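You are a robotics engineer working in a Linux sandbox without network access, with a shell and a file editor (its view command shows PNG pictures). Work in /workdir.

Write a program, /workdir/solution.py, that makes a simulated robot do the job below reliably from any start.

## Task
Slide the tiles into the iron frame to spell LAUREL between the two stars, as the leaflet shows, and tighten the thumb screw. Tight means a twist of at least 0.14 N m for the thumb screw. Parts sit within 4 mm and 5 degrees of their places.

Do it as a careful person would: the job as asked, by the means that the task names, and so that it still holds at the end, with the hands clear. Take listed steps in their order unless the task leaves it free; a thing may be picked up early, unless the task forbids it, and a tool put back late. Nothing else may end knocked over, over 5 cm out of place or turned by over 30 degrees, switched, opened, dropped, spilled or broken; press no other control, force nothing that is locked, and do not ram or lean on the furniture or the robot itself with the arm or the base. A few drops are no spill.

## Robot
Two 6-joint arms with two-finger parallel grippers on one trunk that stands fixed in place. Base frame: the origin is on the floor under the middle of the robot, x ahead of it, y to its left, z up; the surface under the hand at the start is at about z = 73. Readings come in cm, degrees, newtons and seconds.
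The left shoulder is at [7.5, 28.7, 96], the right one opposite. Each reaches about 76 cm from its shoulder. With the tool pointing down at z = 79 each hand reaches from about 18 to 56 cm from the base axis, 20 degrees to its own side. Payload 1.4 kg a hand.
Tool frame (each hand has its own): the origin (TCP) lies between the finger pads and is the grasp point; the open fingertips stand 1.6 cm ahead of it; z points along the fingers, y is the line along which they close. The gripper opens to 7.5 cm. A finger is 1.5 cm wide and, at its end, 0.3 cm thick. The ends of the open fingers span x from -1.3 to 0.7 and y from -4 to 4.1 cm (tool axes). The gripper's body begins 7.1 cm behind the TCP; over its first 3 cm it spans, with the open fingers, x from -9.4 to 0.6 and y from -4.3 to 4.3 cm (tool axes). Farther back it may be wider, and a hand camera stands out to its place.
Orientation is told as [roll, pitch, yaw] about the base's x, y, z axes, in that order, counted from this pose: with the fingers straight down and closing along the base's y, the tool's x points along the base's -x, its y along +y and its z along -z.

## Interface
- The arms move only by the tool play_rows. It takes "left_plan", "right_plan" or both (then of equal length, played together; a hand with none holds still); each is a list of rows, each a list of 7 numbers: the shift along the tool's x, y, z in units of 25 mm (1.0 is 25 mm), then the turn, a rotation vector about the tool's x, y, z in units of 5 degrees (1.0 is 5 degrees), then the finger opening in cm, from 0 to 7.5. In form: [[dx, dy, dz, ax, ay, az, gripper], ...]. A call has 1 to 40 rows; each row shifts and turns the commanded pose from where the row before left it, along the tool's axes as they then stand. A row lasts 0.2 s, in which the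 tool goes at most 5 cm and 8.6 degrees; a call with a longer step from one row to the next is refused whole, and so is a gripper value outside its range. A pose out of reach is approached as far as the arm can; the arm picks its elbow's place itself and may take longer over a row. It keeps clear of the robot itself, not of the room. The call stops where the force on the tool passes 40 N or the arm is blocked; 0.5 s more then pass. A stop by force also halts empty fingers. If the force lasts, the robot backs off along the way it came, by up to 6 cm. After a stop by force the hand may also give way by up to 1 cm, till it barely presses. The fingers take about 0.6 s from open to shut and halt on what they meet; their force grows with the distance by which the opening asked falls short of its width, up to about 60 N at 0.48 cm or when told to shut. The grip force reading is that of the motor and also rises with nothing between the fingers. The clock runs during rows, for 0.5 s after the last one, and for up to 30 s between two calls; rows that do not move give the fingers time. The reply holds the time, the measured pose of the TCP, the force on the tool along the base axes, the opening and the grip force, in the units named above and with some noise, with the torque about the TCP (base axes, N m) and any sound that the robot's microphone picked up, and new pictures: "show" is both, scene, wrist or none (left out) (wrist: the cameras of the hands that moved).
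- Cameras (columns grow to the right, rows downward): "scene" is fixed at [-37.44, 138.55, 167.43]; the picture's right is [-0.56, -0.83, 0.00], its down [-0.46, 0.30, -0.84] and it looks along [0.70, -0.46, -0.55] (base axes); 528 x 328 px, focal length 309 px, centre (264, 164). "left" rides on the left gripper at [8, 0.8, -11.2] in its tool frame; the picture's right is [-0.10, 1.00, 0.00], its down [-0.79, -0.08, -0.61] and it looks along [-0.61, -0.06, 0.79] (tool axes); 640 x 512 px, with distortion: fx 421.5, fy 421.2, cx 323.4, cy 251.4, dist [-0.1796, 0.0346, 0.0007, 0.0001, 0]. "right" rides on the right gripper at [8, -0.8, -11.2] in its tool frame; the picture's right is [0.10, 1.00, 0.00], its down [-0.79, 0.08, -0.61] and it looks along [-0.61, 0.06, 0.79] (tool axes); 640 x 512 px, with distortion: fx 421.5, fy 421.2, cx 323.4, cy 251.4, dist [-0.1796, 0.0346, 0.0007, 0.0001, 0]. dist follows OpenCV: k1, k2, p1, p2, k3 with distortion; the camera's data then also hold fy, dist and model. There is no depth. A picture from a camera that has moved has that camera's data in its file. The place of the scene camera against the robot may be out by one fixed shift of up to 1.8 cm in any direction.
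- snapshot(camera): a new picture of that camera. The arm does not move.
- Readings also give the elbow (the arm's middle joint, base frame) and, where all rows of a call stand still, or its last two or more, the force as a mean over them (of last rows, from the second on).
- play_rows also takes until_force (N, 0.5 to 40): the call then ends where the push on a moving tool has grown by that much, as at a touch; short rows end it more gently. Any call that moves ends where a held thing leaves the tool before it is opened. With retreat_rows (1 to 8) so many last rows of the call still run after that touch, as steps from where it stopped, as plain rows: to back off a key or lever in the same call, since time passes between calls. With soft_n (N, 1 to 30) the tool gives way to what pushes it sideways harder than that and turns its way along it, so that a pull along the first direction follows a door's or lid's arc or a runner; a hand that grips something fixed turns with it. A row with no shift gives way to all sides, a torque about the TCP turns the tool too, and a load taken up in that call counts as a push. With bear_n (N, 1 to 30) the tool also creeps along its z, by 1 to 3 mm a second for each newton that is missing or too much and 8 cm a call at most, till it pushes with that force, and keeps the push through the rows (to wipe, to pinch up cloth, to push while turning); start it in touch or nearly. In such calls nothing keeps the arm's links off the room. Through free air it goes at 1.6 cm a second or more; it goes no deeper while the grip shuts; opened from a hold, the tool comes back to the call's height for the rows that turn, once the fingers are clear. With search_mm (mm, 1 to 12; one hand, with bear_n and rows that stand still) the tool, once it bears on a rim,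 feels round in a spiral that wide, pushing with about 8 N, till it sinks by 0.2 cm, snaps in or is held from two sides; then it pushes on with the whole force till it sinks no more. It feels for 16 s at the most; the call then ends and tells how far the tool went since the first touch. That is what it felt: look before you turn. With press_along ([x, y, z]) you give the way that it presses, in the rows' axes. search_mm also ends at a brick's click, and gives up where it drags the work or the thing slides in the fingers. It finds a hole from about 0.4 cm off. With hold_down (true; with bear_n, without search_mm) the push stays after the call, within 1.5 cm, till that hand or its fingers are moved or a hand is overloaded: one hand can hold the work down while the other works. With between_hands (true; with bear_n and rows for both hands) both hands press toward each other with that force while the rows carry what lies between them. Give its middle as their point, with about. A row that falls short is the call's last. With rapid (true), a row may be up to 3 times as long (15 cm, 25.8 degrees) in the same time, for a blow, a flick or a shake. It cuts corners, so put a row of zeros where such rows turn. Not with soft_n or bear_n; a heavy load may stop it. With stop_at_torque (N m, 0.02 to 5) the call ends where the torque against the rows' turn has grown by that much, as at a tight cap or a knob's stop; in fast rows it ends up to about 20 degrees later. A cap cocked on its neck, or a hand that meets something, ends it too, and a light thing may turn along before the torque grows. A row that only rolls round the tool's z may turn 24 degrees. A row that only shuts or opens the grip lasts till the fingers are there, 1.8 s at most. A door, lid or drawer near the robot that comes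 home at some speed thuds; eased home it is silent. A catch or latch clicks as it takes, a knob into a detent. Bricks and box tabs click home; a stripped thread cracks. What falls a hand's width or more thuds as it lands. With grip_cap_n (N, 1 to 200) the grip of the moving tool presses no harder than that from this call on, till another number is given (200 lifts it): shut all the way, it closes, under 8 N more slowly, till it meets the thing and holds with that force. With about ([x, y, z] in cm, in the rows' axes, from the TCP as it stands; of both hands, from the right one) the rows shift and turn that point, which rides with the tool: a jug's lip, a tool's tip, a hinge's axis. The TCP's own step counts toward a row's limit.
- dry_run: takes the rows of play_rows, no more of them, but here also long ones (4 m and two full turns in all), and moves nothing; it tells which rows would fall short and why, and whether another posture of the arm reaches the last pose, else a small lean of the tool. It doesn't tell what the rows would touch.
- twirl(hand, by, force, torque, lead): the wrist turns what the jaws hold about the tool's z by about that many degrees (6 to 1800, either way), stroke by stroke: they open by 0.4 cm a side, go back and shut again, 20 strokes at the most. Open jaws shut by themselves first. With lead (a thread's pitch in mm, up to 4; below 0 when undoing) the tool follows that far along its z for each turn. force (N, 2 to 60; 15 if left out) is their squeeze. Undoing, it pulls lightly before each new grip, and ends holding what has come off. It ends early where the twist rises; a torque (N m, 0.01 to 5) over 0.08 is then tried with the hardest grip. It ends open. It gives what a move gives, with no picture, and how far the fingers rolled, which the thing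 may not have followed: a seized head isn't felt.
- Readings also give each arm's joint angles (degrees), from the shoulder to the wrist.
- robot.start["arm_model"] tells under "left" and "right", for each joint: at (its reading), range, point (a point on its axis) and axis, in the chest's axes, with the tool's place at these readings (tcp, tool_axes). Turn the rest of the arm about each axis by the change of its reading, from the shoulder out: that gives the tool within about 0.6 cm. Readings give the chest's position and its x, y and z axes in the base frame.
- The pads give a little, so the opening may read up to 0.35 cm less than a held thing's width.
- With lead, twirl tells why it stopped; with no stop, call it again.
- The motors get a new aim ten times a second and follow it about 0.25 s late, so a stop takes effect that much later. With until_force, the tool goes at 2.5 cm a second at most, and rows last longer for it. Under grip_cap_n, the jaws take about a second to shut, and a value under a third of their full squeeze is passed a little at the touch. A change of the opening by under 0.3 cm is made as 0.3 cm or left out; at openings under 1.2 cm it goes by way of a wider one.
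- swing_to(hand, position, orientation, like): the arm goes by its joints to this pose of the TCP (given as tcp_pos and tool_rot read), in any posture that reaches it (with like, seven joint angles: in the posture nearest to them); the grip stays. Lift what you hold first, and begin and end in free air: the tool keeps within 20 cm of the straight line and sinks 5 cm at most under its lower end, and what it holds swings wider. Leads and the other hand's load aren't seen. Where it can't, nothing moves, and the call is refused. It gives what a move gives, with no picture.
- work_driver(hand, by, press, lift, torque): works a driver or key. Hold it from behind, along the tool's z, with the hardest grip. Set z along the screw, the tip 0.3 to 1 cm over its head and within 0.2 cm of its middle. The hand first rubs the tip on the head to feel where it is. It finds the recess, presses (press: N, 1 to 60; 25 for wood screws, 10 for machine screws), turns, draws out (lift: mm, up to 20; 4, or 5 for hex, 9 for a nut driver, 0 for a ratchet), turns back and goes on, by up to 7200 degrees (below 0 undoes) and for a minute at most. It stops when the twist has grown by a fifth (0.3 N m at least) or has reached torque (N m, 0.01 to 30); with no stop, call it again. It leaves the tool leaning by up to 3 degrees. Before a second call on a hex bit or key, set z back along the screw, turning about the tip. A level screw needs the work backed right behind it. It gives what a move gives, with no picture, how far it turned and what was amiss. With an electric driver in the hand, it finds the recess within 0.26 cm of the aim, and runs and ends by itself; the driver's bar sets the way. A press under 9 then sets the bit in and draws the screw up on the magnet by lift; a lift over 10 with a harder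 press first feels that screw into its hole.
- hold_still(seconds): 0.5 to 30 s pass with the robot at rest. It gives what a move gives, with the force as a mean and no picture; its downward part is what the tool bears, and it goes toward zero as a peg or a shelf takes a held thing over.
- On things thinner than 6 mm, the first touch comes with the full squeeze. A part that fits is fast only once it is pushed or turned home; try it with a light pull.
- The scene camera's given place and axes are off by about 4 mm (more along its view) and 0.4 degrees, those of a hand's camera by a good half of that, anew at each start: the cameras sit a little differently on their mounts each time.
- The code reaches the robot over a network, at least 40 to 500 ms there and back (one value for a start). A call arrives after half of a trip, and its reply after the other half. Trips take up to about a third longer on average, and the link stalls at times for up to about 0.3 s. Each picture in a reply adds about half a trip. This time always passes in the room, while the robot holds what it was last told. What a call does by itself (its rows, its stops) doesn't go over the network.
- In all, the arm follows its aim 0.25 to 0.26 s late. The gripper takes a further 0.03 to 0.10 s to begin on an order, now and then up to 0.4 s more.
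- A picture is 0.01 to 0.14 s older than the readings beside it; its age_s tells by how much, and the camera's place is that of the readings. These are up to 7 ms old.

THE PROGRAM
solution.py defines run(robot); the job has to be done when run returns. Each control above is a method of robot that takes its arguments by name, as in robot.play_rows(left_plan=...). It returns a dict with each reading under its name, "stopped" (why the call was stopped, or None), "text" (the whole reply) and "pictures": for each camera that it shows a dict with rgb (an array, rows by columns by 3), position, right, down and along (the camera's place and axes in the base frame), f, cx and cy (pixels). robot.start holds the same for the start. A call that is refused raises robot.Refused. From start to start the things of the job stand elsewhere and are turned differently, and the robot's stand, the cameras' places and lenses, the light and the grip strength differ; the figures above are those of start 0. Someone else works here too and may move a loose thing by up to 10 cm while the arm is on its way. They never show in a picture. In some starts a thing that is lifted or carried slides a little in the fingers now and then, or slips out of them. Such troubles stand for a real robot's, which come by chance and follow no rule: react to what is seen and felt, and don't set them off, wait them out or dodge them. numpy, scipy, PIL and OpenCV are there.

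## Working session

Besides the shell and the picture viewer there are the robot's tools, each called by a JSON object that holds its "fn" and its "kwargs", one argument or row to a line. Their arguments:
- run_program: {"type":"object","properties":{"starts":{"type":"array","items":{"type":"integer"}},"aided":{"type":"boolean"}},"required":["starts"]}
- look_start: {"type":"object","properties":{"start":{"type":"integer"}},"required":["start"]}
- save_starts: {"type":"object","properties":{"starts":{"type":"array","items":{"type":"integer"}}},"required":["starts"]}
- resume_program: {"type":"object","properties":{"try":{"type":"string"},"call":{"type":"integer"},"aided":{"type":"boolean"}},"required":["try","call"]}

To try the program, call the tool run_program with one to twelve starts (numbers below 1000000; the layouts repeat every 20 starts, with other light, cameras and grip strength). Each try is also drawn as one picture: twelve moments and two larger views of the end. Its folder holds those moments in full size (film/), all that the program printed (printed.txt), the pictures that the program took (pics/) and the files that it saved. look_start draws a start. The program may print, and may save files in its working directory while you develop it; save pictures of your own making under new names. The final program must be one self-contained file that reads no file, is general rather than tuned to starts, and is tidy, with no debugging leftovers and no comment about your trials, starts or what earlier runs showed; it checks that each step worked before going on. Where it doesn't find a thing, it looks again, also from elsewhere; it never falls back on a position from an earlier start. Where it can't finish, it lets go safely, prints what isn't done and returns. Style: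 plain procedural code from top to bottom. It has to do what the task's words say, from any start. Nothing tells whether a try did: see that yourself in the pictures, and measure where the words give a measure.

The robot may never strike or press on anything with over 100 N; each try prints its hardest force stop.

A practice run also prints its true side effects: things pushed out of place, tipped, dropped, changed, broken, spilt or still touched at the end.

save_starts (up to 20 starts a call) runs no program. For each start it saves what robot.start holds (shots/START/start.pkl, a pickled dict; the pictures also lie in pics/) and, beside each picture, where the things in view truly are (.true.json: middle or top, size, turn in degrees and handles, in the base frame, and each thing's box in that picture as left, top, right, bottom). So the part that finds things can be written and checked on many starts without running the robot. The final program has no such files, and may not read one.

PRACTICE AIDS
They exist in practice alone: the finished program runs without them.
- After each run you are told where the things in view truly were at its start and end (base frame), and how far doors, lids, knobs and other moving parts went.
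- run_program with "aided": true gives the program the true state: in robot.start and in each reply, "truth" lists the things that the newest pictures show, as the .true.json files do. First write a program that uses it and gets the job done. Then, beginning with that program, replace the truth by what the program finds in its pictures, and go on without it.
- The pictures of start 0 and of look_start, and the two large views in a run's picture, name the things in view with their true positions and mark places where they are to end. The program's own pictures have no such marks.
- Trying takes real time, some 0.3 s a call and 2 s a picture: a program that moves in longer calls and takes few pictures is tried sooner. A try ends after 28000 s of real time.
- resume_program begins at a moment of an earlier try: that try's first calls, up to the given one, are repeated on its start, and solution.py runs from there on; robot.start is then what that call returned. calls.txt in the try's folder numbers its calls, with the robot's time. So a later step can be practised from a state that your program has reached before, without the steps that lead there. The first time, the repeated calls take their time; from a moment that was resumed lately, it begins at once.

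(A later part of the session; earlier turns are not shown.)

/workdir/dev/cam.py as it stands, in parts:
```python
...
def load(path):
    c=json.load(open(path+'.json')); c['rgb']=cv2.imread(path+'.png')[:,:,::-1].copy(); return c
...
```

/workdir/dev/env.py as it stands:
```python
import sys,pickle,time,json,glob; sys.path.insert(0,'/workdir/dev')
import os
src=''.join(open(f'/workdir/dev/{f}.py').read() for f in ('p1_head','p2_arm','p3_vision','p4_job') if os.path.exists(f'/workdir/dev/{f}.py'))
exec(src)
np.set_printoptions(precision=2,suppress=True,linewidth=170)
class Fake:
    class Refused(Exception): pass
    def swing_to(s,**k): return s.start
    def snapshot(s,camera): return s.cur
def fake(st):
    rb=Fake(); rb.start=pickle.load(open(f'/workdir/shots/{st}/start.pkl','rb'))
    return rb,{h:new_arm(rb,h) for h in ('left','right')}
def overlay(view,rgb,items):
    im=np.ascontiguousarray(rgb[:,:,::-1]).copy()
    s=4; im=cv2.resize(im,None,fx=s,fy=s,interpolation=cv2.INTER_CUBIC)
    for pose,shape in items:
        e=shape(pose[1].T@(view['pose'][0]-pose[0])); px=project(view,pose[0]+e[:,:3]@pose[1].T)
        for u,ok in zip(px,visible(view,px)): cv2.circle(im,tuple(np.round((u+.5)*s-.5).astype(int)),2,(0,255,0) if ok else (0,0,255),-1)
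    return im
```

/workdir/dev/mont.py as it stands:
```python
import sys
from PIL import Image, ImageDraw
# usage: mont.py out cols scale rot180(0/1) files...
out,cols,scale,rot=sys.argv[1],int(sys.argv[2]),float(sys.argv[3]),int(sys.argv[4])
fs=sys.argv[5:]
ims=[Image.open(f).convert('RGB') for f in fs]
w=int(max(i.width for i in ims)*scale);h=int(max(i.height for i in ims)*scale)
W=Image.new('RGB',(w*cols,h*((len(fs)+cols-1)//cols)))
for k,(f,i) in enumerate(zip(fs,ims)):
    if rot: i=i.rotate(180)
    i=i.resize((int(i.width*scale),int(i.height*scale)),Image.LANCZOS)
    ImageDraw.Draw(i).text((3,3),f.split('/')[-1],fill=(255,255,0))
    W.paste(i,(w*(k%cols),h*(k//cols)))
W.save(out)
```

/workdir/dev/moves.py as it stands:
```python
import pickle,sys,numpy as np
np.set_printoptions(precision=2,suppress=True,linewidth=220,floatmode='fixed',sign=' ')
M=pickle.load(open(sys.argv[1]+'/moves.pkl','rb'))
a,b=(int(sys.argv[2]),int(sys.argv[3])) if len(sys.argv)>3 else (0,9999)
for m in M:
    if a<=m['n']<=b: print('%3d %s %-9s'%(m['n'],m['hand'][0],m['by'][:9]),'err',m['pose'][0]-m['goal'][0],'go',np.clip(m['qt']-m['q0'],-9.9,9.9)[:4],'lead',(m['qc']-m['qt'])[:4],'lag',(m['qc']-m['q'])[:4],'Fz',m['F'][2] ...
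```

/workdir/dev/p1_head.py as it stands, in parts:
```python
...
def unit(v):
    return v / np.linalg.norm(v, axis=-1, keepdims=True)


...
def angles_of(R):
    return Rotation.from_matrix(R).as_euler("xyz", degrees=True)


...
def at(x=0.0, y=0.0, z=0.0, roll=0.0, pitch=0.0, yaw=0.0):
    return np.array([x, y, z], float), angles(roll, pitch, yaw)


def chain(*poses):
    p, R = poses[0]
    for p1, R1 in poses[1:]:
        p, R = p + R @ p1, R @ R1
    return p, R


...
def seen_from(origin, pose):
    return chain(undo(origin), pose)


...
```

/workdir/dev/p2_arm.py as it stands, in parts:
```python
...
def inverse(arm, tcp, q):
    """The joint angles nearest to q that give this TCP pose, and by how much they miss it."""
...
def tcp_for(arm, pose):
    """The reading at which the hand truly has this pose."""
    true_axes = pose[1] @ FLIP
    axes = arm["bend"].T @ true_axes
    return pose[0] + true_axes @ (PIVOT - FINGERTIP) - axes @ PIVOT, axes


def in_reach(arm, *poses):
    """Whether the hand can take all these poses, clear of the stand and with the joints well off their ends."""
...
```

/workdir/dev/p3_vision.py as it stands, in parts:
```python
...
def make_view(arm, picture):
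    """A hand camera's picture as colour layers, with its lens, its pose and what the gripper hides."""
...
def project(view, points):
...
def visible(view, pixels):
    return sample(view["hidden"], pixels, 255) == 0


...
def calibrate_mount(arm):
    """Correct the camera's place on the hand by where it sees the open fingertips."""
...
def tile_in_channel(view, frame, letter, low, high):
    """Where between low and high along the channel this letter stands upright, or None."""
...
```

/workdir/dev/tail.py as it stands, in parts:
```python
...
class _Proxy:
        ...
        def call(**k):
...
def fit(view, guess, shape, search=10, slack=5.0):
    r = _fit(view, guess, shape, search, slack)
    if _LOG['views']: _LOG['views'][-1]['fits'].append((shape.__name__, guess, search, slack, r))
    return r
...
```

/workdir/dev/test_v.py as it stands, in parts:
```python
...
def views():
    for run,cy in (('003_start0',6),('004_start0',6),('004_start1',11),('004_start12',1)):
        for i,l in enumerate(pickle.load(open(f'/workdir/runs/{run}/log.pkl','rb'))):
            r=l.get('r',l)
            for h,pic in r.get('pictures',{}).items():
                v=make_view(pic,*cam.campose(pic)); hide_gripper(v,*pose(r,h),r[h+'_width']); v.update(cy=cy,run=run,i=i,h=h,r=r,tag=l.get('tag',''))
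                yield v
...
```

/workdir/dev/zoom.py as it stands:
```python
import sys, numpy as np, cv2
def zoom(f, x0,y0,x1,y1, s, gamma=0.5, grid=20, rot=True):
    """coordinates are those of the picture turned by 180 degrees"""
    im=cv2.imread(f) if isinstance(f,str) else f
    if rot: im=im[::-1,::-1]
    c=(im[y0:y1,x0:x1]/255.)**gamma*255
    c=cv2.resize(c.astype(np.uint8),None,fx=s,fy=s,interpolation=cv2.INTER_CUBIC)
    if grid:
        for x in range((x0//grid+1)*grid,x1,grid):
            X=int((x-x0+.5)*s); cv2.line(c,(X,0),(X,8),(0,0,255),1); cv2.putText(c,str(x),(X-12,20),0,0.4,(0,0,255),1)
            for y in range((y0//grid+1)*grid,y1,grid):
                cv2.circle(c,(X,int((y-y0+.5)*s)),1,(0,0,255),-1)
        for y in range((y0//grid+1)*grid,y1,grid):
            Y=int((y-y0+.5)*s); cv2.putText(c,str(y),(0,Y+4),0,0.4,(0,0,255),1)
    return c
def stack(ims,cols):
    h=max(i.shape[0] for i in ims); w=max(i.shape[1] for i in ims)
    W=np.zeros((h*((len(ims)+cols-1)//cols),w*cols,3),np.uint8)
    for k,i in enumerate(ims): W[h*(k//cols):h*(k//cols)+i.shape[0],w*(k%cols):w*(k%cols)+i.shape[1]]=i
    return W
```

```bash
cd /workdir; python dev/moves.py runs/011_start1 42 66 | cut -c1-160; cat > dev/pics.py <<'EOF'
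import sys,pickle,glob,subprocess
# pics.py run cols scale call...   (montage of the looks at these call numbers)
run=sys.argv[1]; V=pickle.load(open(run+'/views.pkl','rb'))
F=[f for f in sorted(glob.glob(run+'/pics/*.png'),key=lambda f:int(f.split('/')[-1].split('_')[0])) if '/000_' not in f]
by={v['n']:f for v,f in zip(V,F)}
subprocess.run(['python','/workdir/dev/mont.py','/tmp/m.png',sys.argv[2],sys.argv[3],'1']+[by[int(n)] for n in sys.argv[4:]])
EOF
python dev/pics.py runs/011_start1 3 0.8 50 52 54 58 66 116
```

```text
 42 r seat_tile err [ 0.11 -0.13 -0.10] go [ 0.04  0.03 -0.06 -0.56] lead [-0.08 -0.16 -0.28 -0.29] lag [ 0.06 -0.24 -0.36 -0.09] Fz -0.4
 43 r seat_tile err [-0.25  0.12  0.29] go [ 0.99 -2.18  8.79 -9.90] lead [ 0.10 -0.97  0.24 -0.24] lag [ 0.03 -1.15  1.45 -2.08] Fz 0.0
 46 r push_home err [ 0.17 -0.22  0.03] go [-5.42 -7.97  9.90 -9.90] lead [-0.27 -0.97  0.24 -0.24] lag [-0.10 -0.96  0.38 -0.45] Fz -1.0
 47 r push_home err [ 0.18 -0.24  0.03] go [ 7.01  7.99 -9.90  6.76] lead [ 0.10  0.66 -0.28  0.12] lag [ 0.36  0.55  0.09 -0.35] Fz 0.5
 49 r push_home err [ 0.30 -0.24  0.21] go [ 5.76  9.90 -9.90  9.79] lead [ 0.10  0.66 -0.28  0.12] lag [ 0.37  0.70  0.17 -0.37] Fz 1.1
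 51 r push_home err [ 0.34 -0.26  0.17] go [ 3.10  9.90 -9.90  3.15] lead [ 0.10  0.65 -0.26  0.11] lag [ 0.36  0.36  0.81 -0.77] Fz 0.1
 53 r push_home err [ 0.33 -0.07  0.22] go [ 3.57  1.67  3.40 -9.90] lead [ 0.10  0.66 -0.28 -0.25] lag [ 0.29  0.42  0.62 -0.68] Fz 0.6
 55 r rise      err [ 0.30 -0.15 -0.18] go [-0.00 -1.01 -0.39  1.41] lead [-0.09 -0.98 -0.26  0.11] lag [ 0.19 -1.52  0.43 -0.03] Fz -0.8
 56 r push_home err [ 0.12  0.24  0.70] go [-2.75 -1.67 -0.71  9.90] lead [-0.27  0.65  0.25 -0.25] lag [-0.32  0.63  1.68 -1.14] Fz 1.5
 57 r push_home err [ 0.26 -0.03  0.18] go [ 3.19  1.69  4.30 -9.90] lead [ 0.10  0.67 -0.15 -0.23] lag [ 0.18  0.93 -0.46  0.23] Fz -0.6
 59 r rise      err [ 0.29 -0.08 -0.18] go [ 0.00 -1.04 -0.38  1.42] lead [-0.09 -1.11 -0.11  0.07] lag [ 0.15 -2.48  2.41 -1.35] Fz -1.4
 60 r push_home err [ 0.22  0.10  0.66] go [-2.99 -2.52  1.06  9.90] lead [-0.28  0.65  0.25 -0.25] lag [-0.25  1.21  0.40 -0.31] Fz 4.0
 61 r push_home err [ 0.29 -0.12  0.14] go [ 3.36  2.90  1.74 -9.90] lead [ 0.10  0.66  0.01 -0.24] lag [ 0.33  0.79 -0.04 -0.08] Fz 0.7
 63 r rise      err [ 0.18 -0.16 -0.27] go [-0.00 -0.96 -0.37  1.34] lead [-0.09 -1.11  0.03 -0.07] lag [ 0.13 -1.51  0.30 -0.07] Fz -0.4
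 64 r push_home err [ 0.14 -0.11  0.08] go [-2.90 -1.06 -1.47  9.90] lead [-0.27  0.65  0.28 -0.25] lag [-0.18  0.72  0.36 -0.36] Fz 0.7
 65 r push_home err [ 0.48  0.20  0.75] go [ 3.38  2.20  1.44 -9.90] lead [ 0.10  0.65  0.10 -0.25] lag [ 0.22  0.69  1.16 -0.31] Fz 1.2
```

View /tmp/m.png

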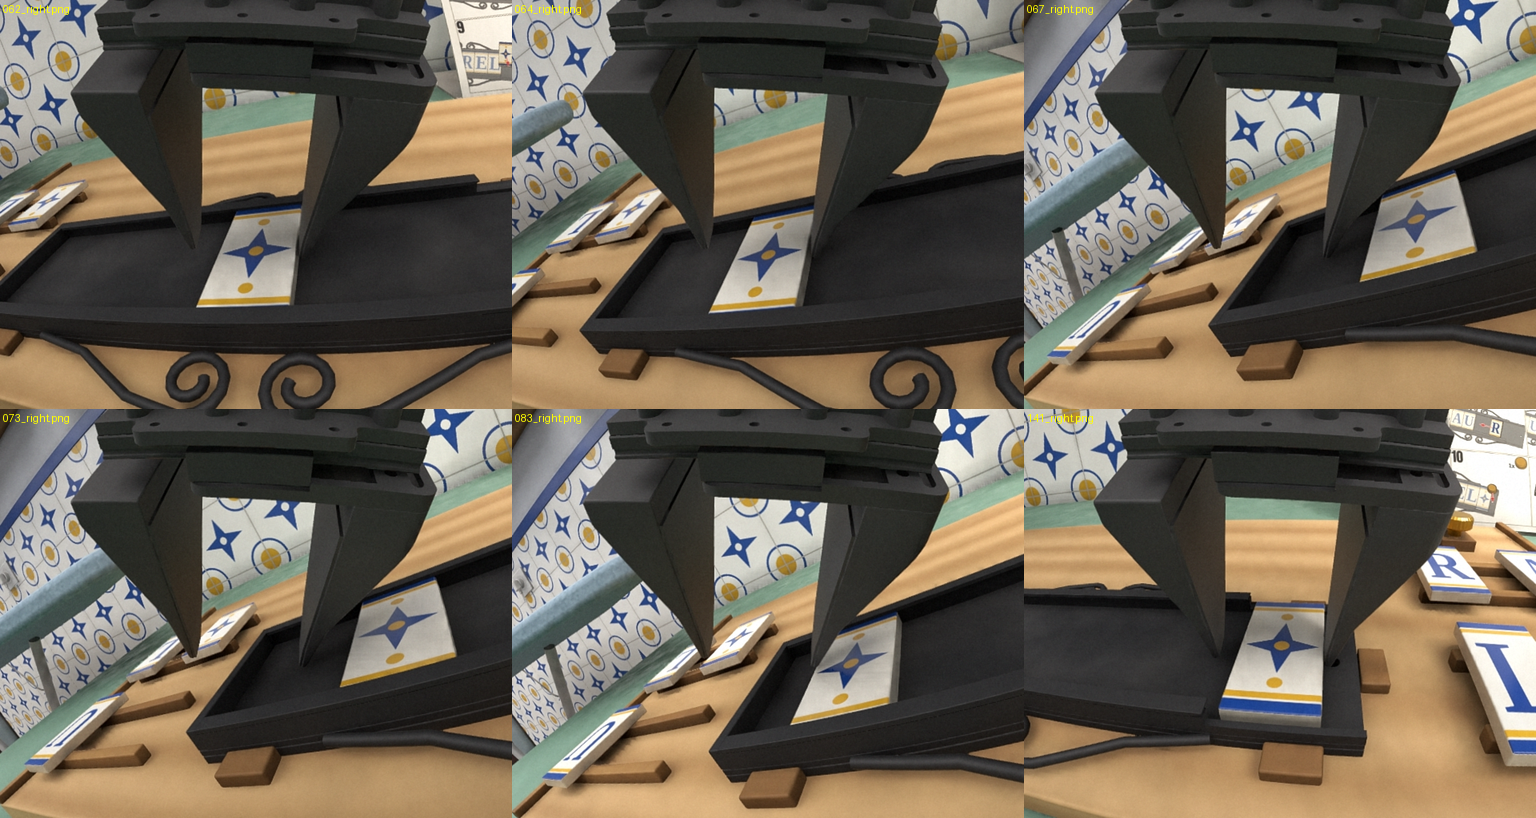

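```bash
cd /workdir; cat >> dev/env.py <<'EOF'
def load_views(run):
    V=pickle.load(open(run+'/views.pkl','rb'))
    F=[f for f in sorted(glob.glob(run+'/pics/*.png'),key=lambda f:int(f.split('/')[-1].split('_')[0])) if '/000_' not in f]
    for v,f in zip(V,F): v['file']=f
    return {v['n']:v for v in V}
def view_from(v):
    rgb=cv2.imread(v['file'])[:,:,::-1]
    w=make_view(v,dict(v['lens'],rgb=rgb)); w['rgb']=rgb; return w
def fp(pose): return 'None' if not pose else '(%.2f %.2f %.2f | %.1f %.1f %.1f)' % (*pose[0], *angles_of(pose[1]))
def small(view,items,s=1.0):
    im=np.ascontiguousarray(view['rgb'][:,:,::-1]).copy(); im=((im/255.)**0.7*255).astype(np.uint8)
    for pose,shape in items:
        e=shape(pose[1].T@(view['pose'][0]-pose[0])); px=project(view,pose[0]+e[:,:3]@pose[1].T)
        for u,ok in zip(px,visible(view,px)):
            if ok: cv2.circle(im,tuple(np.round(u*16).astype(int)),14,(0,255,0),-1,cv2.LINE_AA,4)
    return cv2.resize(im[::-1,::-1],None,fx=s,fy=s)
EOF
cat > /tmp/t.py <<'EOF'
exec(open('/workdir/dev/env.py').read())
from zoom import stack
rb,arms=fake(0)
for h in arms:
  for y in (-12,-8,-4,0,4,8,12,16,20,24):
    ok=[]
    for p in (15,22,28,34):
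        pose=chain(at(46,y,75.4,roll=17,pitch=-p),at(y=2.2))
        q,m=inverse(arms[h],tcp_for(arms[h],pose),np.array([0.0, 45, 70, 45, 90, 0]))
        ok.append('%s J3 %3.0f J4 %3.0f'%('ok' if in_reach(arms[h],pose) else '--',q[2],q[3]))
    print(h,y,' | '.join(ok))
V=load_views('runs/011_start1'); ims=[]
for n in (8,14,45,48,50,52,54,71,134):
    v=V[n]; w=view_from(v); fr=v['frame'] or V[14]['frame']
    r=fit(w,fr,frame_shape,24,2.0)
    print(n,v['hand'],fp(seen_from(fr,r[0])),'%.2f %d'%r[1:],'star at',tile_in_channel(w,r[0],'*',2,28.5))
    if n in (8,14,48,50,52,71): ims.append(small(w,[(r[0],frame_shape)],0.9))
cv2.imwrite('/tmp/a.png',stack(ims,3))
EOF
python /tmp/t.py
```

```text
left -12 -- J3  28 J4  76 | -- J3   2 J4  86 | -- J3   8 J4  80 | -- J3  22 J4  70
left -8 -- J3  30 J4  75 | -- J3   2 J4  86 | -- J3  20 J4  74 | ok J3  37 J4  61
left -4 -- J3  32 J4  73 | ok J3  33 J4  69 | ok J3  50 J4  57 | ok J3  61 J4  47
left 0 ok J3  39 J4  69 | ok J3  57 J4  56 | ok J3  68 J4  46 | ok J3  76 J4  37
left 4 ok J3  59 J4  58 | ok J3  71 J4  47 | ok J3  80 J4  38 | ok J3  88 J4  29
left 8 ok J3  71 J4  50 | ok J3  82 J4  40 | ok J3  91 J4  30 | ok J3  98 J4  21
left 12 ok J3  81 J4  44 | ok J3  91 J4  33 | ok J3  99 J4  24 | ok J3 106 J4  15
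left 16 ok J3  88 J4  39 | ok J3  98 J4  28 | ok J3 106 J4  18 | ok J3 113 J4   8
left 20 ok J3  94 J4  34 | ok J3 104 J4  23 | ok J3 112 J4  13 | ok J3 119 J4   3
left 24 ok J3  99 J4  30 | ok J3 108 J4  18 | ok J3 116 J4   8 | ok J3 123 J4  -2
right -12 ok J3  97 J4  21 | ok J3 107 J4  10 | ok J3 114 J4  -0 | ok J3 121 J4 -11
right -8 ok J3  92 J4  23 | ok J3 102 J4  11 | ok J3 109 J4   1 | ok J3 116 J4  -9
right -4 ok J3  86 J4  25 | ok J3  96 J4  14 | ok J3 103 J4   4 | ok J3 110 J4  -6
right 0 ok J3  78 J4  28 | ok J3  88 J4  17 | ok J3  96 J4   8 | ok J3 102 J4  -2
right 4 ok J3  67 J4  33 | ok J3  79 J4  21 | ok J3  87 J4  12 | ok J3  94 J4   3
right 8 ok J3  54 J4  39 | ok J3  67 J4  27 | ok J3  76 J4  18 | ok J3  83 J4   8
right 12 -- J3  28 J4  52 | ok J3  51 J4  35 | ok J3  62 J4  25 | ok J3  71 J4  15
right 16 -- J3   2 J4  64 | -- J3  18 J4  52 | ok J3  41 J4  36 | ok J3  54 J4  24
right 20 -- J3  32 J4  46 | -- J3   2 J4  59 | -- J3  10 J4  51 | -- J3  14 J4  45
right 24 -- J3  30 J4  47 | -- J3   2 J4  58 | -- J3   7 J4  52 | -- J3  13 J4  43
8 left (0.03 -0.51 0.42 | -1.3 -0.1 1.7) 0.78 265 star at None
14 left (-0.34 1.91 -1.35 | 2.6 1.3 1.3) 0.31 33 star at None
45 right (0.05 -0.11 -0.14 | -0.1 -0.7 0.1) 0.71 106 star at 3.1999999999999993
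48 right (-0.00 0.19 -0.16 | -0.1 -0.9 0.3) 0.73 181 star at 9.349999999999998
50 right (0.24 0.08 -0.27 | 0.3 -2.2 0.8) 0.57 116 star at 15.95
52 right (0.33 -0.23 -0.07 | 0.7 0.4 2.0) 0.70 100 star at 22.5
54 right (0.41 -0.07 0.04 | 0.4 0.1 2.2) 0.70 81 star at 23.3
71 left (0.20 0.53 -0.52 | -0.0 0.4 2.0) 0.78 264 star at 25.65
134 right (0.08 -0.16 -0.10 | 0.0 -0.5 -0.1) 0.81 157 star at 3.25
```

View /tmp/a.png

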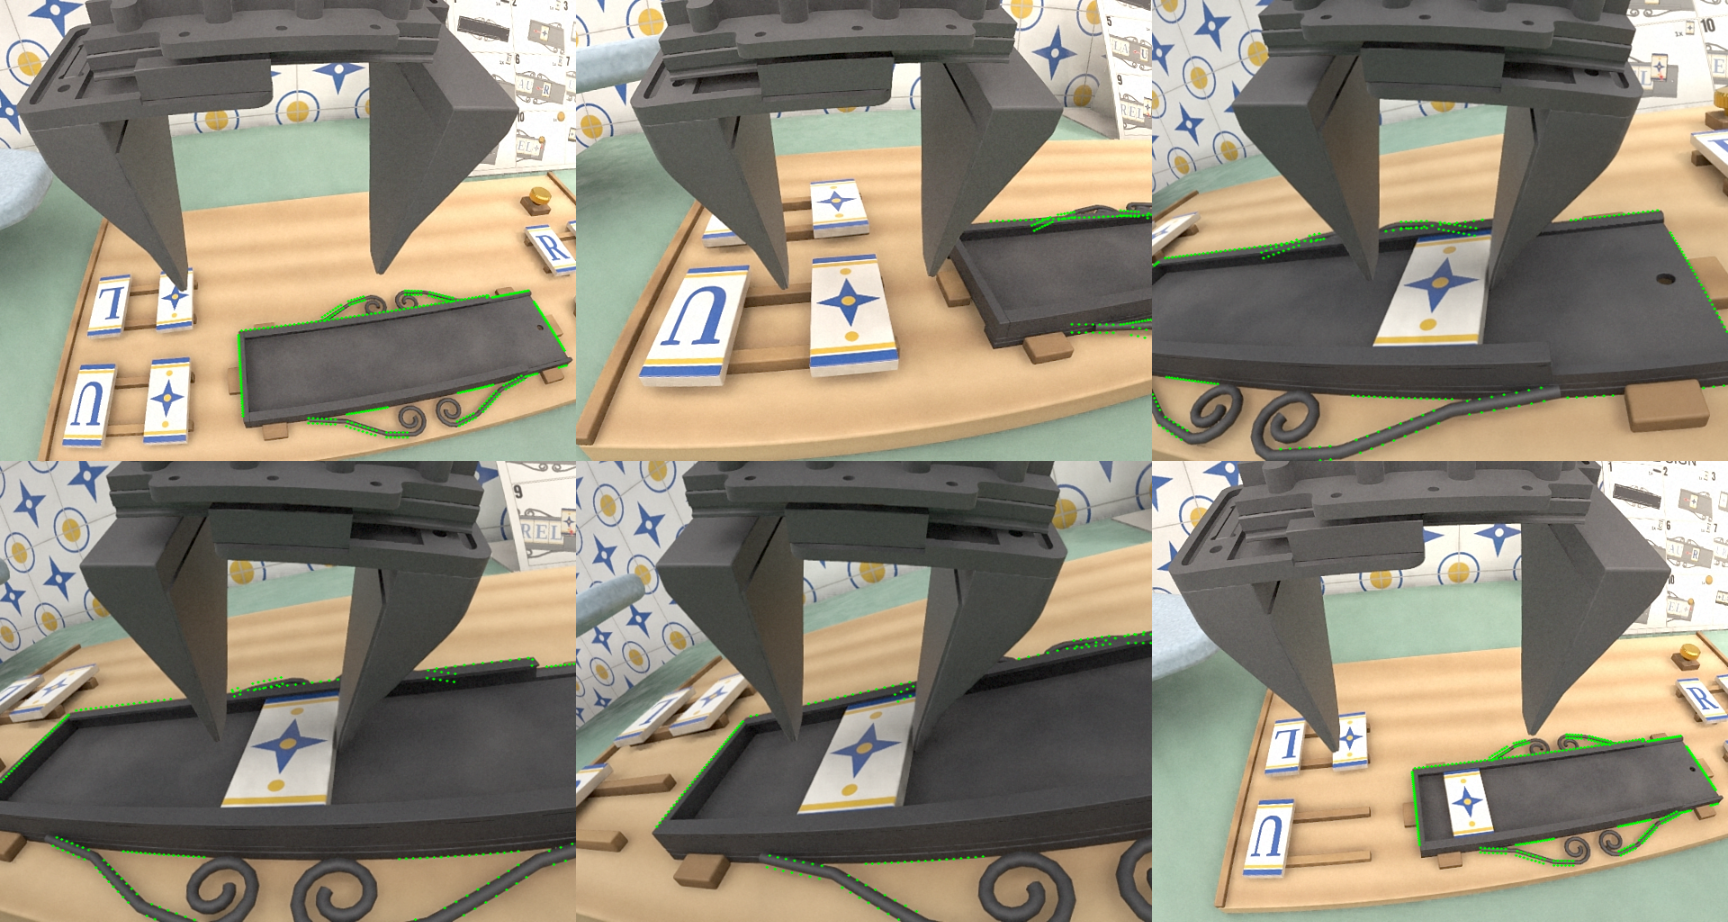

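```bash
cd /workdir; cat > /tmp/t.py <<'EOF'
exec(open('/workdir/dev/env.py').read())
from zoom import stack
sight=unit(np.array([7.45,0,-12.8]))
for st in range(20):
    rb,arms=fake(st); rb.cur=rb.start; s='%2d'%st
    for h in arms:
        m=arms[h]['mount'][0]; ok=calibrate_mount(arms[h]); d=arms[h]['mount'][0]-m
        s+=' %s %-5s %s along %.2f w %.2f f %.1f |'%(h[0],ok,d,d@sight,arms[h]['width'],rb.start['pictures'][h]['f'])
    print(s)
ims=[]
for run in ('runs/011_start1','runs/009_start0'):
  V=load_views(run)
  for n in (4,6):
    v=V[n]; v['mount']=V[8 if n==4 else 11]['mount']; w=view_from(v); p,R=v['pose']
    for side in (-1,1):
        u=project(w,p+R@[-0.05,side*(v['width']/2+0.15),0.05])[0]; c=np.round(u).astype(int)
        im=cv2.resize(np.ascontiguousarray(w['rgb'][c[1]-20:c[1]+21,c[0]-20:c[0]+21,::-1]),None,fx=8,fy=8,interpolation=cv2.INTER_CUBIC)
        cv2.circle(im,tuple(((u-c+20.5)*8).astype(int)),3,(0,0,255),-1); ims.append(im[::-1,::-1])
cv2.imwrite('/tmp/a.png',stack(ims,4))
EOF
python /tmp/t.py
```

```text
 0 l True  [-0.06 -0.02  0.08] along -0.09 w 7.51 f 421.5 | r True  [-0.15  0.16 -0.01] along -0.07 w 7.51 f 421.5 |
 1 l False [0. 0. 0.] along 0.00 w 7.50 f 421.5 | r True  [ 0.24 -0.25 -0.32] along 0.39 w 7.50 f 421.5 |
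 2 l False [0. 0. 0.] along 0.00 w 7.51 f 421.5 | r True  [0.27 0.   0.11] along 0.04 w 7.51 f 421.5 |
 3 l True  [ 0.33 -0.04  0.07] along 0.11 w 7.52 f 421.5 | r True  [ 0.02  0.05 -0.05] along 0.05 w 7.52 f 421.5 |
 4 l True  [ 0.14 -0.05 -0.15] along 0.20 w 7.50 f 421.5 | r True  [ 0.2  -0.05 -0.19] along 0.27 w 7.50 f 421.5 |
 5 l True  [-0.11 -0.06 -0.02] along -0.04 w 7.49 f 421.5 | r False [0. 0. 0.] along 0.00 w 7.49 f 421.5 |
 6 l False [0. 0. 0.] along 0.00 w 7.52 f 421.5 | r True  [ 0.08 -0.05 -0.12] along 0.15 w 7.52 f 421.5 |
 7 l False [0. 0. 0.] along 0.00 w 7.49 f 421.5 | r True  [ 0.39  0.01 -0.43] along 0.57 w 7.49 f 421.5 |
 8 l False [0. 0. 0.] along 0.00 w 7.49 f 421.5 | r True  [ 0.34  0.25 -0.13] along 0.28 w 7.49 f 421.5 |
 9 l False [0. 0. 0.] along 0.00 w 7.50 f 421.5 | r True  [-0.18  0.17  0.18] along -0.25 w 7.50 f 421.5 |
10 l True  [-0.03  0.14 -0.  ] along -0.01 w 7.50 f 421.5 | r True  [-0.04  0.15  0.1 ] along -0.10 w 7.50 f 421.5 |
11 l True  [ 0.05  0.15 -0.15] along 0.16 w 7.50 f 421.5 | r True  [-0.14  0.07  0.32] along -0.35 w 7.50 f 421.5 |
12 l True  [ 0.38 -0.03 -0.3 ] along 0.45 w 7.51 f 421.5 | r True  [-0.01 -0.02 -0.49] along 0.42 w 7.51 f 421.5 |
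13 l True  [-0.09 -0.05 -0.35] along 0.26 w 7.51 f 421.5 | r True  [-0.01  0.37  0.02] along -0.02 w 7.51 f 421.5 |
14 l True  [ 0.25 -0.25 -0.1 ] along 0.21 w 7.50 f 421.5 | r True  [-0.1  -0.22  0.29] along -0.31 w 7.50 f 421.5 |
15 l True  [-0.37 -0.34  0.57] along -0.68 w 7.49 f 421.5 | r False [0. 0. 0.] along 0.00 w 7.49 f 421.5 |
16 l True  [ 0.4  -0.06 -0.48] along 0.62 w 7.51 f 421.5 | r True  [ 0.21 -0.13  0.09] along 0.03 w 7.51 f 421.5 |
17 l True  [-0.03  0.09 -0.13] along 0.10 w 7.50 f 421.5 | r True  [0.08 0.16 0.14] along -0.09 w 7.50 f 421.5 |
18 l True  [ 0.3   0.04 -0.14] along 0.27 w 7.49 f 421.5 | r True  [ 0.09  0.35 -0.13] along 0.15 w 7.49 f 421.5 |
19 l False [0. 0. 0.] along 0.00 w 7.51 f 421.5 | r True  [-0.16  0.12 -0.17] along 0.07 w 7.51 f 421.5 |
```

View /tmp/a.png

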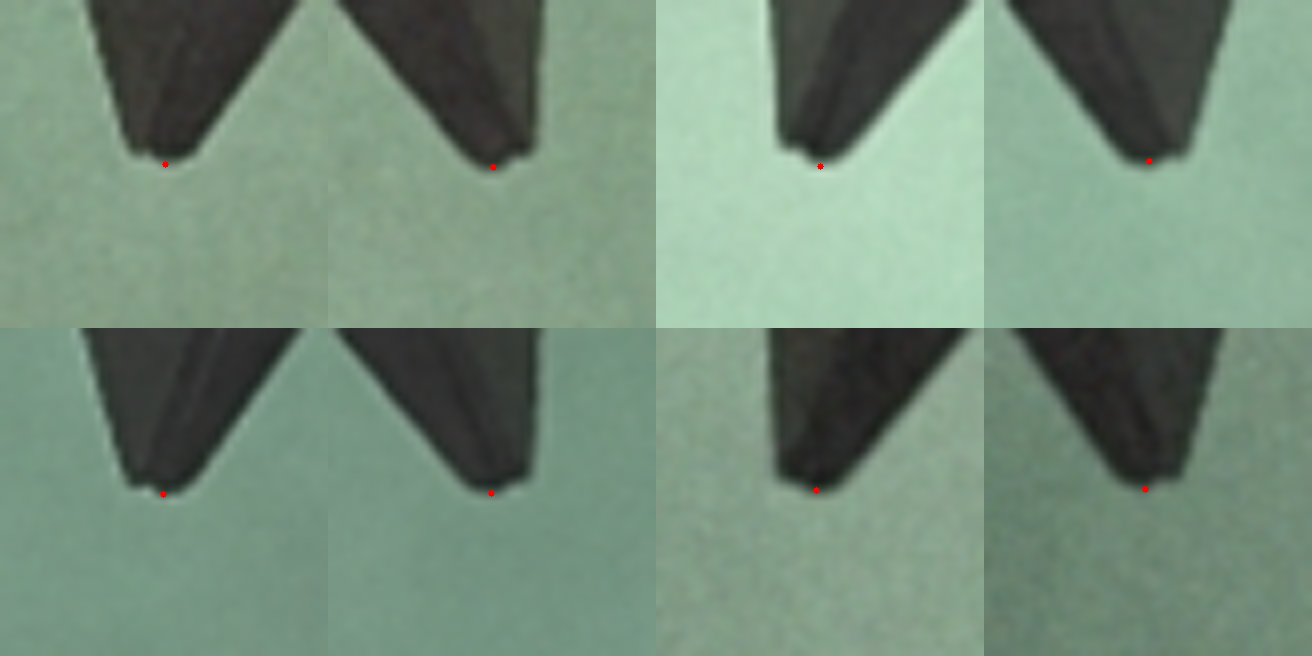

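```bash
cd /workdir; ls; ls dev; cat dev/build.sh; cat dev/p1_head.py
```

```text
dev
pics
runs
shots
solution.py
start0
base.py
build.sh
cam.py
env.py
kin.py
mont.py
motion0.py
moves.py
p1_head.py
p2_arm.py
p3_vision.py
p4_job.py
pics.py
refine.py
refine2.py
tail.py
test_v.py
test_v2.py
vision0.py
zoom.py
#!/bin/bash
# build.sh [extra files]  -> solution.py
cd /workdir/dev
{ cat p1_head.py; echo; cat p2_arm.py; echo; echo; cat p3_vision.py p4_job.py; for f in "$@"; do cat $f; done; } > ../solution.py
python -c "import ast,sys; ast.parse(open('/workdir/solution.py').read())" && wc -l ../solution.py
"""Slide the tiles of the house sign into the iron frame and tighten the thumb screw.

Lengths are in cm. A pose is (place, axes) in the base frame. The readings are some degrees off,
so each close move is steered by the hand camera, which sees fingers and work in one picture.

Own axes of the things:
  hand   origin between the lowest corners of the fingertips, z up the fingers, x away from the camera
  tile   origin in the middle of its face, z out of the face, x toward the top of the letter
  frame  origin on its floor in the middle of the open end, z up, y along the channel
  screw  origin at the end of its thread, z toward the head
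"""
import cv2
import numpy as np
from scipy.spatial.transform import Rotation

SIGN = "*LAUREL*"
TABLE = 73.0
TILE_LENGTH, TILE_WIDTH, TILE_THICKNESS = 7.5, 3.5, 0.7
CHANNEL_LENGTH = 30.0
BAY_LENGTH = 5.4                        # the part of the channel that has no lips
HOLE = np.array([0.0, 1.11, 0.0])
SCREW_HEAD = ((1.15, 2.4), (1.335, 2.2), (1.335, 1.28))  # rims as (radius, height)

GLYPH_NAMES = "*LAURE"
GLYPHS = """
............ ............ ............ ............ ............ ............
............ .+###+...... .....##..... .####...+##. .+######.... .+########+.
............ ..###....... ....+##+.... ..##.....#.. ..##...##... ..###.....+.
.....++..... ..###....... ....++##.... ..##.....#.. ..##...##+.. ..###.....+.
.....##..... ..###....... ....+.##.... ..##.....#.. ..##...+#+.. ..###.......
....+##+.... ..###....... ......##+... ..##.....#.. ..##...##+.. ..###...+...
...+#++#+... ..###....... ...+..+#+... ..##.....#.. ..##...##... ..###...#...
.###+..+###. ..###....... ...+...##... ..##.....#.. ..##++##+... ..#######...
...+#++#+... ..###....... ...#..+##... ..##.....#.. ..##+###.... ..###...#...
....+##+.... ..###....... ..+#+++##+.. ..##.....#.. ..##..##.... ..###.......
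.....##..... ..###....... ..#....+##.. ..##.....#.. ..##..+##... ..###.......
.....++..... ..###.....+. ..+.....##.. ..##+....#.. ..##...##... ..###.....+.
............ ..###.....#. .++.....##+. ..+##+..#+.. ..##...+##.. ..###.....#.
............ .+###++++##. .##....+###. ...+####+... .####...###. .##########.
............ ............ ............ ............ ............ ............
"""

AHEAD, LEFT, UP = np.eye(3)
JOINTS = [0, 1, 3, 4, 5, 6]             # the third of the seven readings is no joint
FLIP = np.diag([-1.0, 1.0, -1.0])       # hand axes in tool axes
FINGERTIP = np.array([0.55, 0.0, 1.6])  # hand origin in the tool frame
PIVOT = np.array([8.0, 0.0, -11.2])     # the point of the tool frame that the readings place best
STAND_FRONT, STAND_TOP = 19.4, 89.0     # a hand camera has to stay ahead of this x or above this z
WIDE = 7.5
CLEAR = TABLE + 7                       # empty fingers pass over everything at this height
CARRY = TABLE + 4.9                     # fingertip height at which a held tile passes over everything
TILE_SQUEEZE = 30
NOSE_DOWN = 6                           # degrees by which a tile's far end leads into the channel
PUSH_OPENING = TILE_WIDTH + 0.9
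RED, BLUE, INK, BRASS = range(4)        # layers of a view


# ---------------------------------------------------------------- poses

def unit(v):
    return v / np.linalg.norm(v, axis=-1, keepdims=True)


def turn(vector):
    return cv2.Rodrigues(np.asarray(vector, float))[0]


def turn_of(R):
    return Rotation.from_matrix(R).as_rotvec()


def angles(roll=0.0, pitch=0.0, yaw=0.0):
    return Rotation.from_euler("xyz", [roll, pitch, yaw], degrees=True).as_matrix()


def angles_of(R):
    return Rotation.from_matrix(R).as_euler("xyz", degrees=True)


def tilt_of(R):
    return np.degrees(np.arccos(np.clip(R[2, 2], -1, 1)))


def at(x=0.0, y=0.0, z=0.0, roll=0.0, pitch=0.0, yaw=0.0):
    return np.array([x, y, z], float), angles(roll, pitch, yaw)


def chain(*poses):
    p, R = poses[0]
    for p1, R1 in poses[1:]:
        p, R = p + R @ p1, R @ R1
    return p, R


def undo(pose):
    return -pose[1].T @ pose[0], pose[1].T


def seen_from(origin, pose):
    return chain(undo(origin), pose)


def shifted(pose, by):
    return pose[0] + by, pose[1]
```

```bash
cd /workdir; cat dev/p2_arm.py
```

```text
# ---------------------------------------------------------------- arms

def new_arm(robot, hand):
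    start, model = robot.start, robot.start["arm_model"][hand]
    limits = np.array(model["range"])[JOINTS]
    arm = dict(robot=robot, hand=hand, side=1 if hand == "left" else -1, model=model,
               low=limits[:, 0] + 0.5, high=limits[:, 1] - 0.5,
               chest=np.array(start["chest position"]),
               tool=Rotation.from_matrix(np.array(model["tool_axes"]).T).as_matrix(),
               lag=np.outer([-1, 1], [0.2, 0.9, 0.4, 0.3, 0.25, 0.25]),  # degrees, going down and up
               bend=np.eye(3), levelled=False, grip=WIDE)
    take_readings(arm, start)
    picture = start["pictures"][hand]
    axes = Rotation.from_matrix(np.array([picture[k] for k in ("right", "down", "along")]).T)
    arm["mount"] = seen_from(arm["pose"], (np.array(picture["position"]), axes.as_matrix()))
    reset_aim(arm)
    return arm


def forward(arm, q):
    """The TCP's pose and its Jacobian at the joint angles q."""
    model, R, origin = arm["model"], np.eye(3), arm["chest"]
    axes, points = [], []
    for angle, j in zip(q, JOINTS):
        axis, point = unit(np.array(model["axis"][j])), np.array(model["point"][j])
        axes.append(R @ axis)
        points.append(R @ point + origin)
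        step = turn(axis * np.radians(angle - model["at"][j]))
        origin, R = R @ (point - step @ point) + origin, R @ step
    p, axes = R @ model["tcp"] + origin, np.array(axes)
    return (p, R @ arm["tool"]), np.vstack([np.cross(axes, p - np.array(points)).T, 20 * axes.T])


def inverse(arm, tcp, q):
    """The joint angles nearest to q that give this TCP pose, and by how much they miss it."""
    for _ in range(40):
        (p, R), J = forward(arm, q)
        miss = np.r_[tcp[0] - p, 20 * turn_of(tcp[1] @ R.T)]
        if np.linalg.norm(miss) < 0.003:
            break
        step = np.degrees(np.linalg.solve(J.T @ J + 0.2 * np.eye(6), J.T @ miss))
        q = np.clip(q + step * min(1, 20 / np.abs(step).max()), arm["low"], arm["high"])
    return q, np.linalg.norm(miss)


def tcp_for(arm, pose):
    """The reading at which the hand truly has this pose."""
    true_axes = pose[1] @ FLIP
    axes = arm["bend"].T @ true_axes
    return pose[0] + true_axes @ (PIVOT - FINGERTIP) - axes @ PIVOT, axes


def in_reach(arm, *poses):
    """Whether the hand can take all these poses, clear of the stand and with the joints well off their ends."""
    for pose in poses:
        camera = chain(pose, arm["mount"])[0]
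        if pose[0][0] < STAND_FRONT + 4 or (camera[0] < STAND_FRONT and camera[2] < STAND_TOP):
            return False
        q, miss = inverse(arm, tcp_for(arm, pose), np.array([0.0, 45, 70, 45, 90, 0]))
        if miss > 0.05 or q[2] < 30 or min((q - arm["low"]).min(), (arm["high"] - q).min()) < 4:
            return False
    return True


def take_readings(arm, reply):
    hand = arm["hand"]
    p, R = arm["tcp"] = np.array(reply[hand + "_tcp_pos"]), angles(*reply[hand + "_tool_rot"]) @ FLIP
    true_axes = arm["bend"] @ R
    arm["pose"] = p + R @ PIVOT + true_axes @ (FINGERTIP - PIVOT), true_axes @ FLIP
    arm["q"] = inverse(arm, (p, R), np.array(reply[hand + "_joint angles"])[JOINTS])[0]
    arm["width"], arm["reply"] = reply[hand + "_width"], reply


def reset_aim(arm):
    """Make the commanded pose known again by commanding the one that the arm has."""
    hand, reply = arm["hand"], arm["reply"]
    arm["aim"] = arm["tcp"]
    try:
        take_readings(arm, arm["robot"].swing_to(hand=hand, position=reply[hand + "_tcp_pos"],
                                                 orientation=reply[hand + "_tool_rot"],
                                                 like=reply[hand + "_joint angles"]))
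    except arm["robot"].Refused:
        pass


def play(arm, rows, **options):
    """Play rows of any number. True if they ran to their end."""
    for first in range(0, len(rows), 40):
        plan = [[float(v) for v in row] for row in rows[first:first + 40]]
        take_readings(arm, arm["robot"].play_rows(**{arm["hand"] + "_plan": plan}, **options))
        if arm["reply"]["stopped"] or "out of reach" in arm["reply"]["text"]:
            stopped = arm["reply"]["stopped"]
            reset_aim(arm)
            return not stopped and first + 40 >= len(rows)
    return True


def move(arm, *poses, pace=2.5, touching=False, **options):
    """Take the hand through the poses on straight lines, at up to pace cm a row.

    Friction keeps each joint behind its command, so the command leads it by that lag,
    which is learnt from the moves in free air. True if the move was not stopped.
    """
    q = reached = start = arm["q"]
    way, rows = np.zeros(6), []
    corners = [np.r_[p, angles_of(R)] for p, R in (arm["pose"], *poses)]
    for a, b in zip(corners, corners[1:]):
        count = 1 + int(np.ceil(1.5 * max(np.linalg.norm((b - a)[:3]) / pace, np.linalg.norm((b - a)[3:]) / 6)))
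        for share in (1 - np.cos(np.pi * np.arange(1, count + 1) / count)) / 2:
            q = inverse(arm, tcp_for(arm, at(*(a + share * (b - a)))), q)[0]
            moves = np.abs(q - reached) > 0.04
            way, reached = np.where(moves, np.sign(q - reached), way), np.where(moves, q, reached)
            led = np.clip(q + arm["lag"].mean(0) + way * np.diff(arm["lag"], axis=0)[0] / 2, arm["low"], arm["high"])
            rows += rows_to(arm, forward(arm, led)[0])
    aim = arm["aim"]
    done = play(arm, rows, **options)
    if arm["aim"] is aim and not touching:
        for j in np.flatnonzero(way * (arm["q"] - start) > 0.3):
            k = int(way[j] > 0)
            arm["lag"][k, j] += 0.25 * np.clip(led[j] - arm["q"][j] - arm["lag"][k, j], -0.6, 0.6)
    return done


def rows_to(arm, tcp):
    """The rows, mostly one, that take the commanded pose to tcp."""
    shift, R = seen_from(arm["aim"], tcp)
    swing = turn_of(R)
    count = 1 + int(max(np.linalg.norm(shift) / 4.8, np.degrees(np.linalg.norm(swing)) / 8.4))
    arm["aim"] = tcp
    return [[*(turn(swing * k / count).T @ shift / count / 2.5), *(np.degrees(swing) / count / 5), arm["grip"]]
            for k in range(count)]


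def set_grip(arm, opening, **options):
    arm["grip"] = opening
    play(arm, [[0] * 6 + [opening]] * 3, **options)


def travel(arm, goal, height, pace=3.0):
    """Go up until the fingertips are at least this high, then across, then down to the goal."""
    way = [shifted(pose, UP * (height - pose[0][2])) for pose in (arm["pose"], goal) if pose[0][2] < height - 0.2]
    return move(arm, *way, goal, pace=pace)


def rise(arm, by):
    return move(arm, shifted(arm["pose"], by * UP), pace=1.0)


def park(arm):
    home = at(24, 28 * arm["side"], TABLE + 17)
    if np.linalg.norm(arm["pose"][0] - home[0]) > 3:
        travel(arm, home, CLEAR, pace=4)
```

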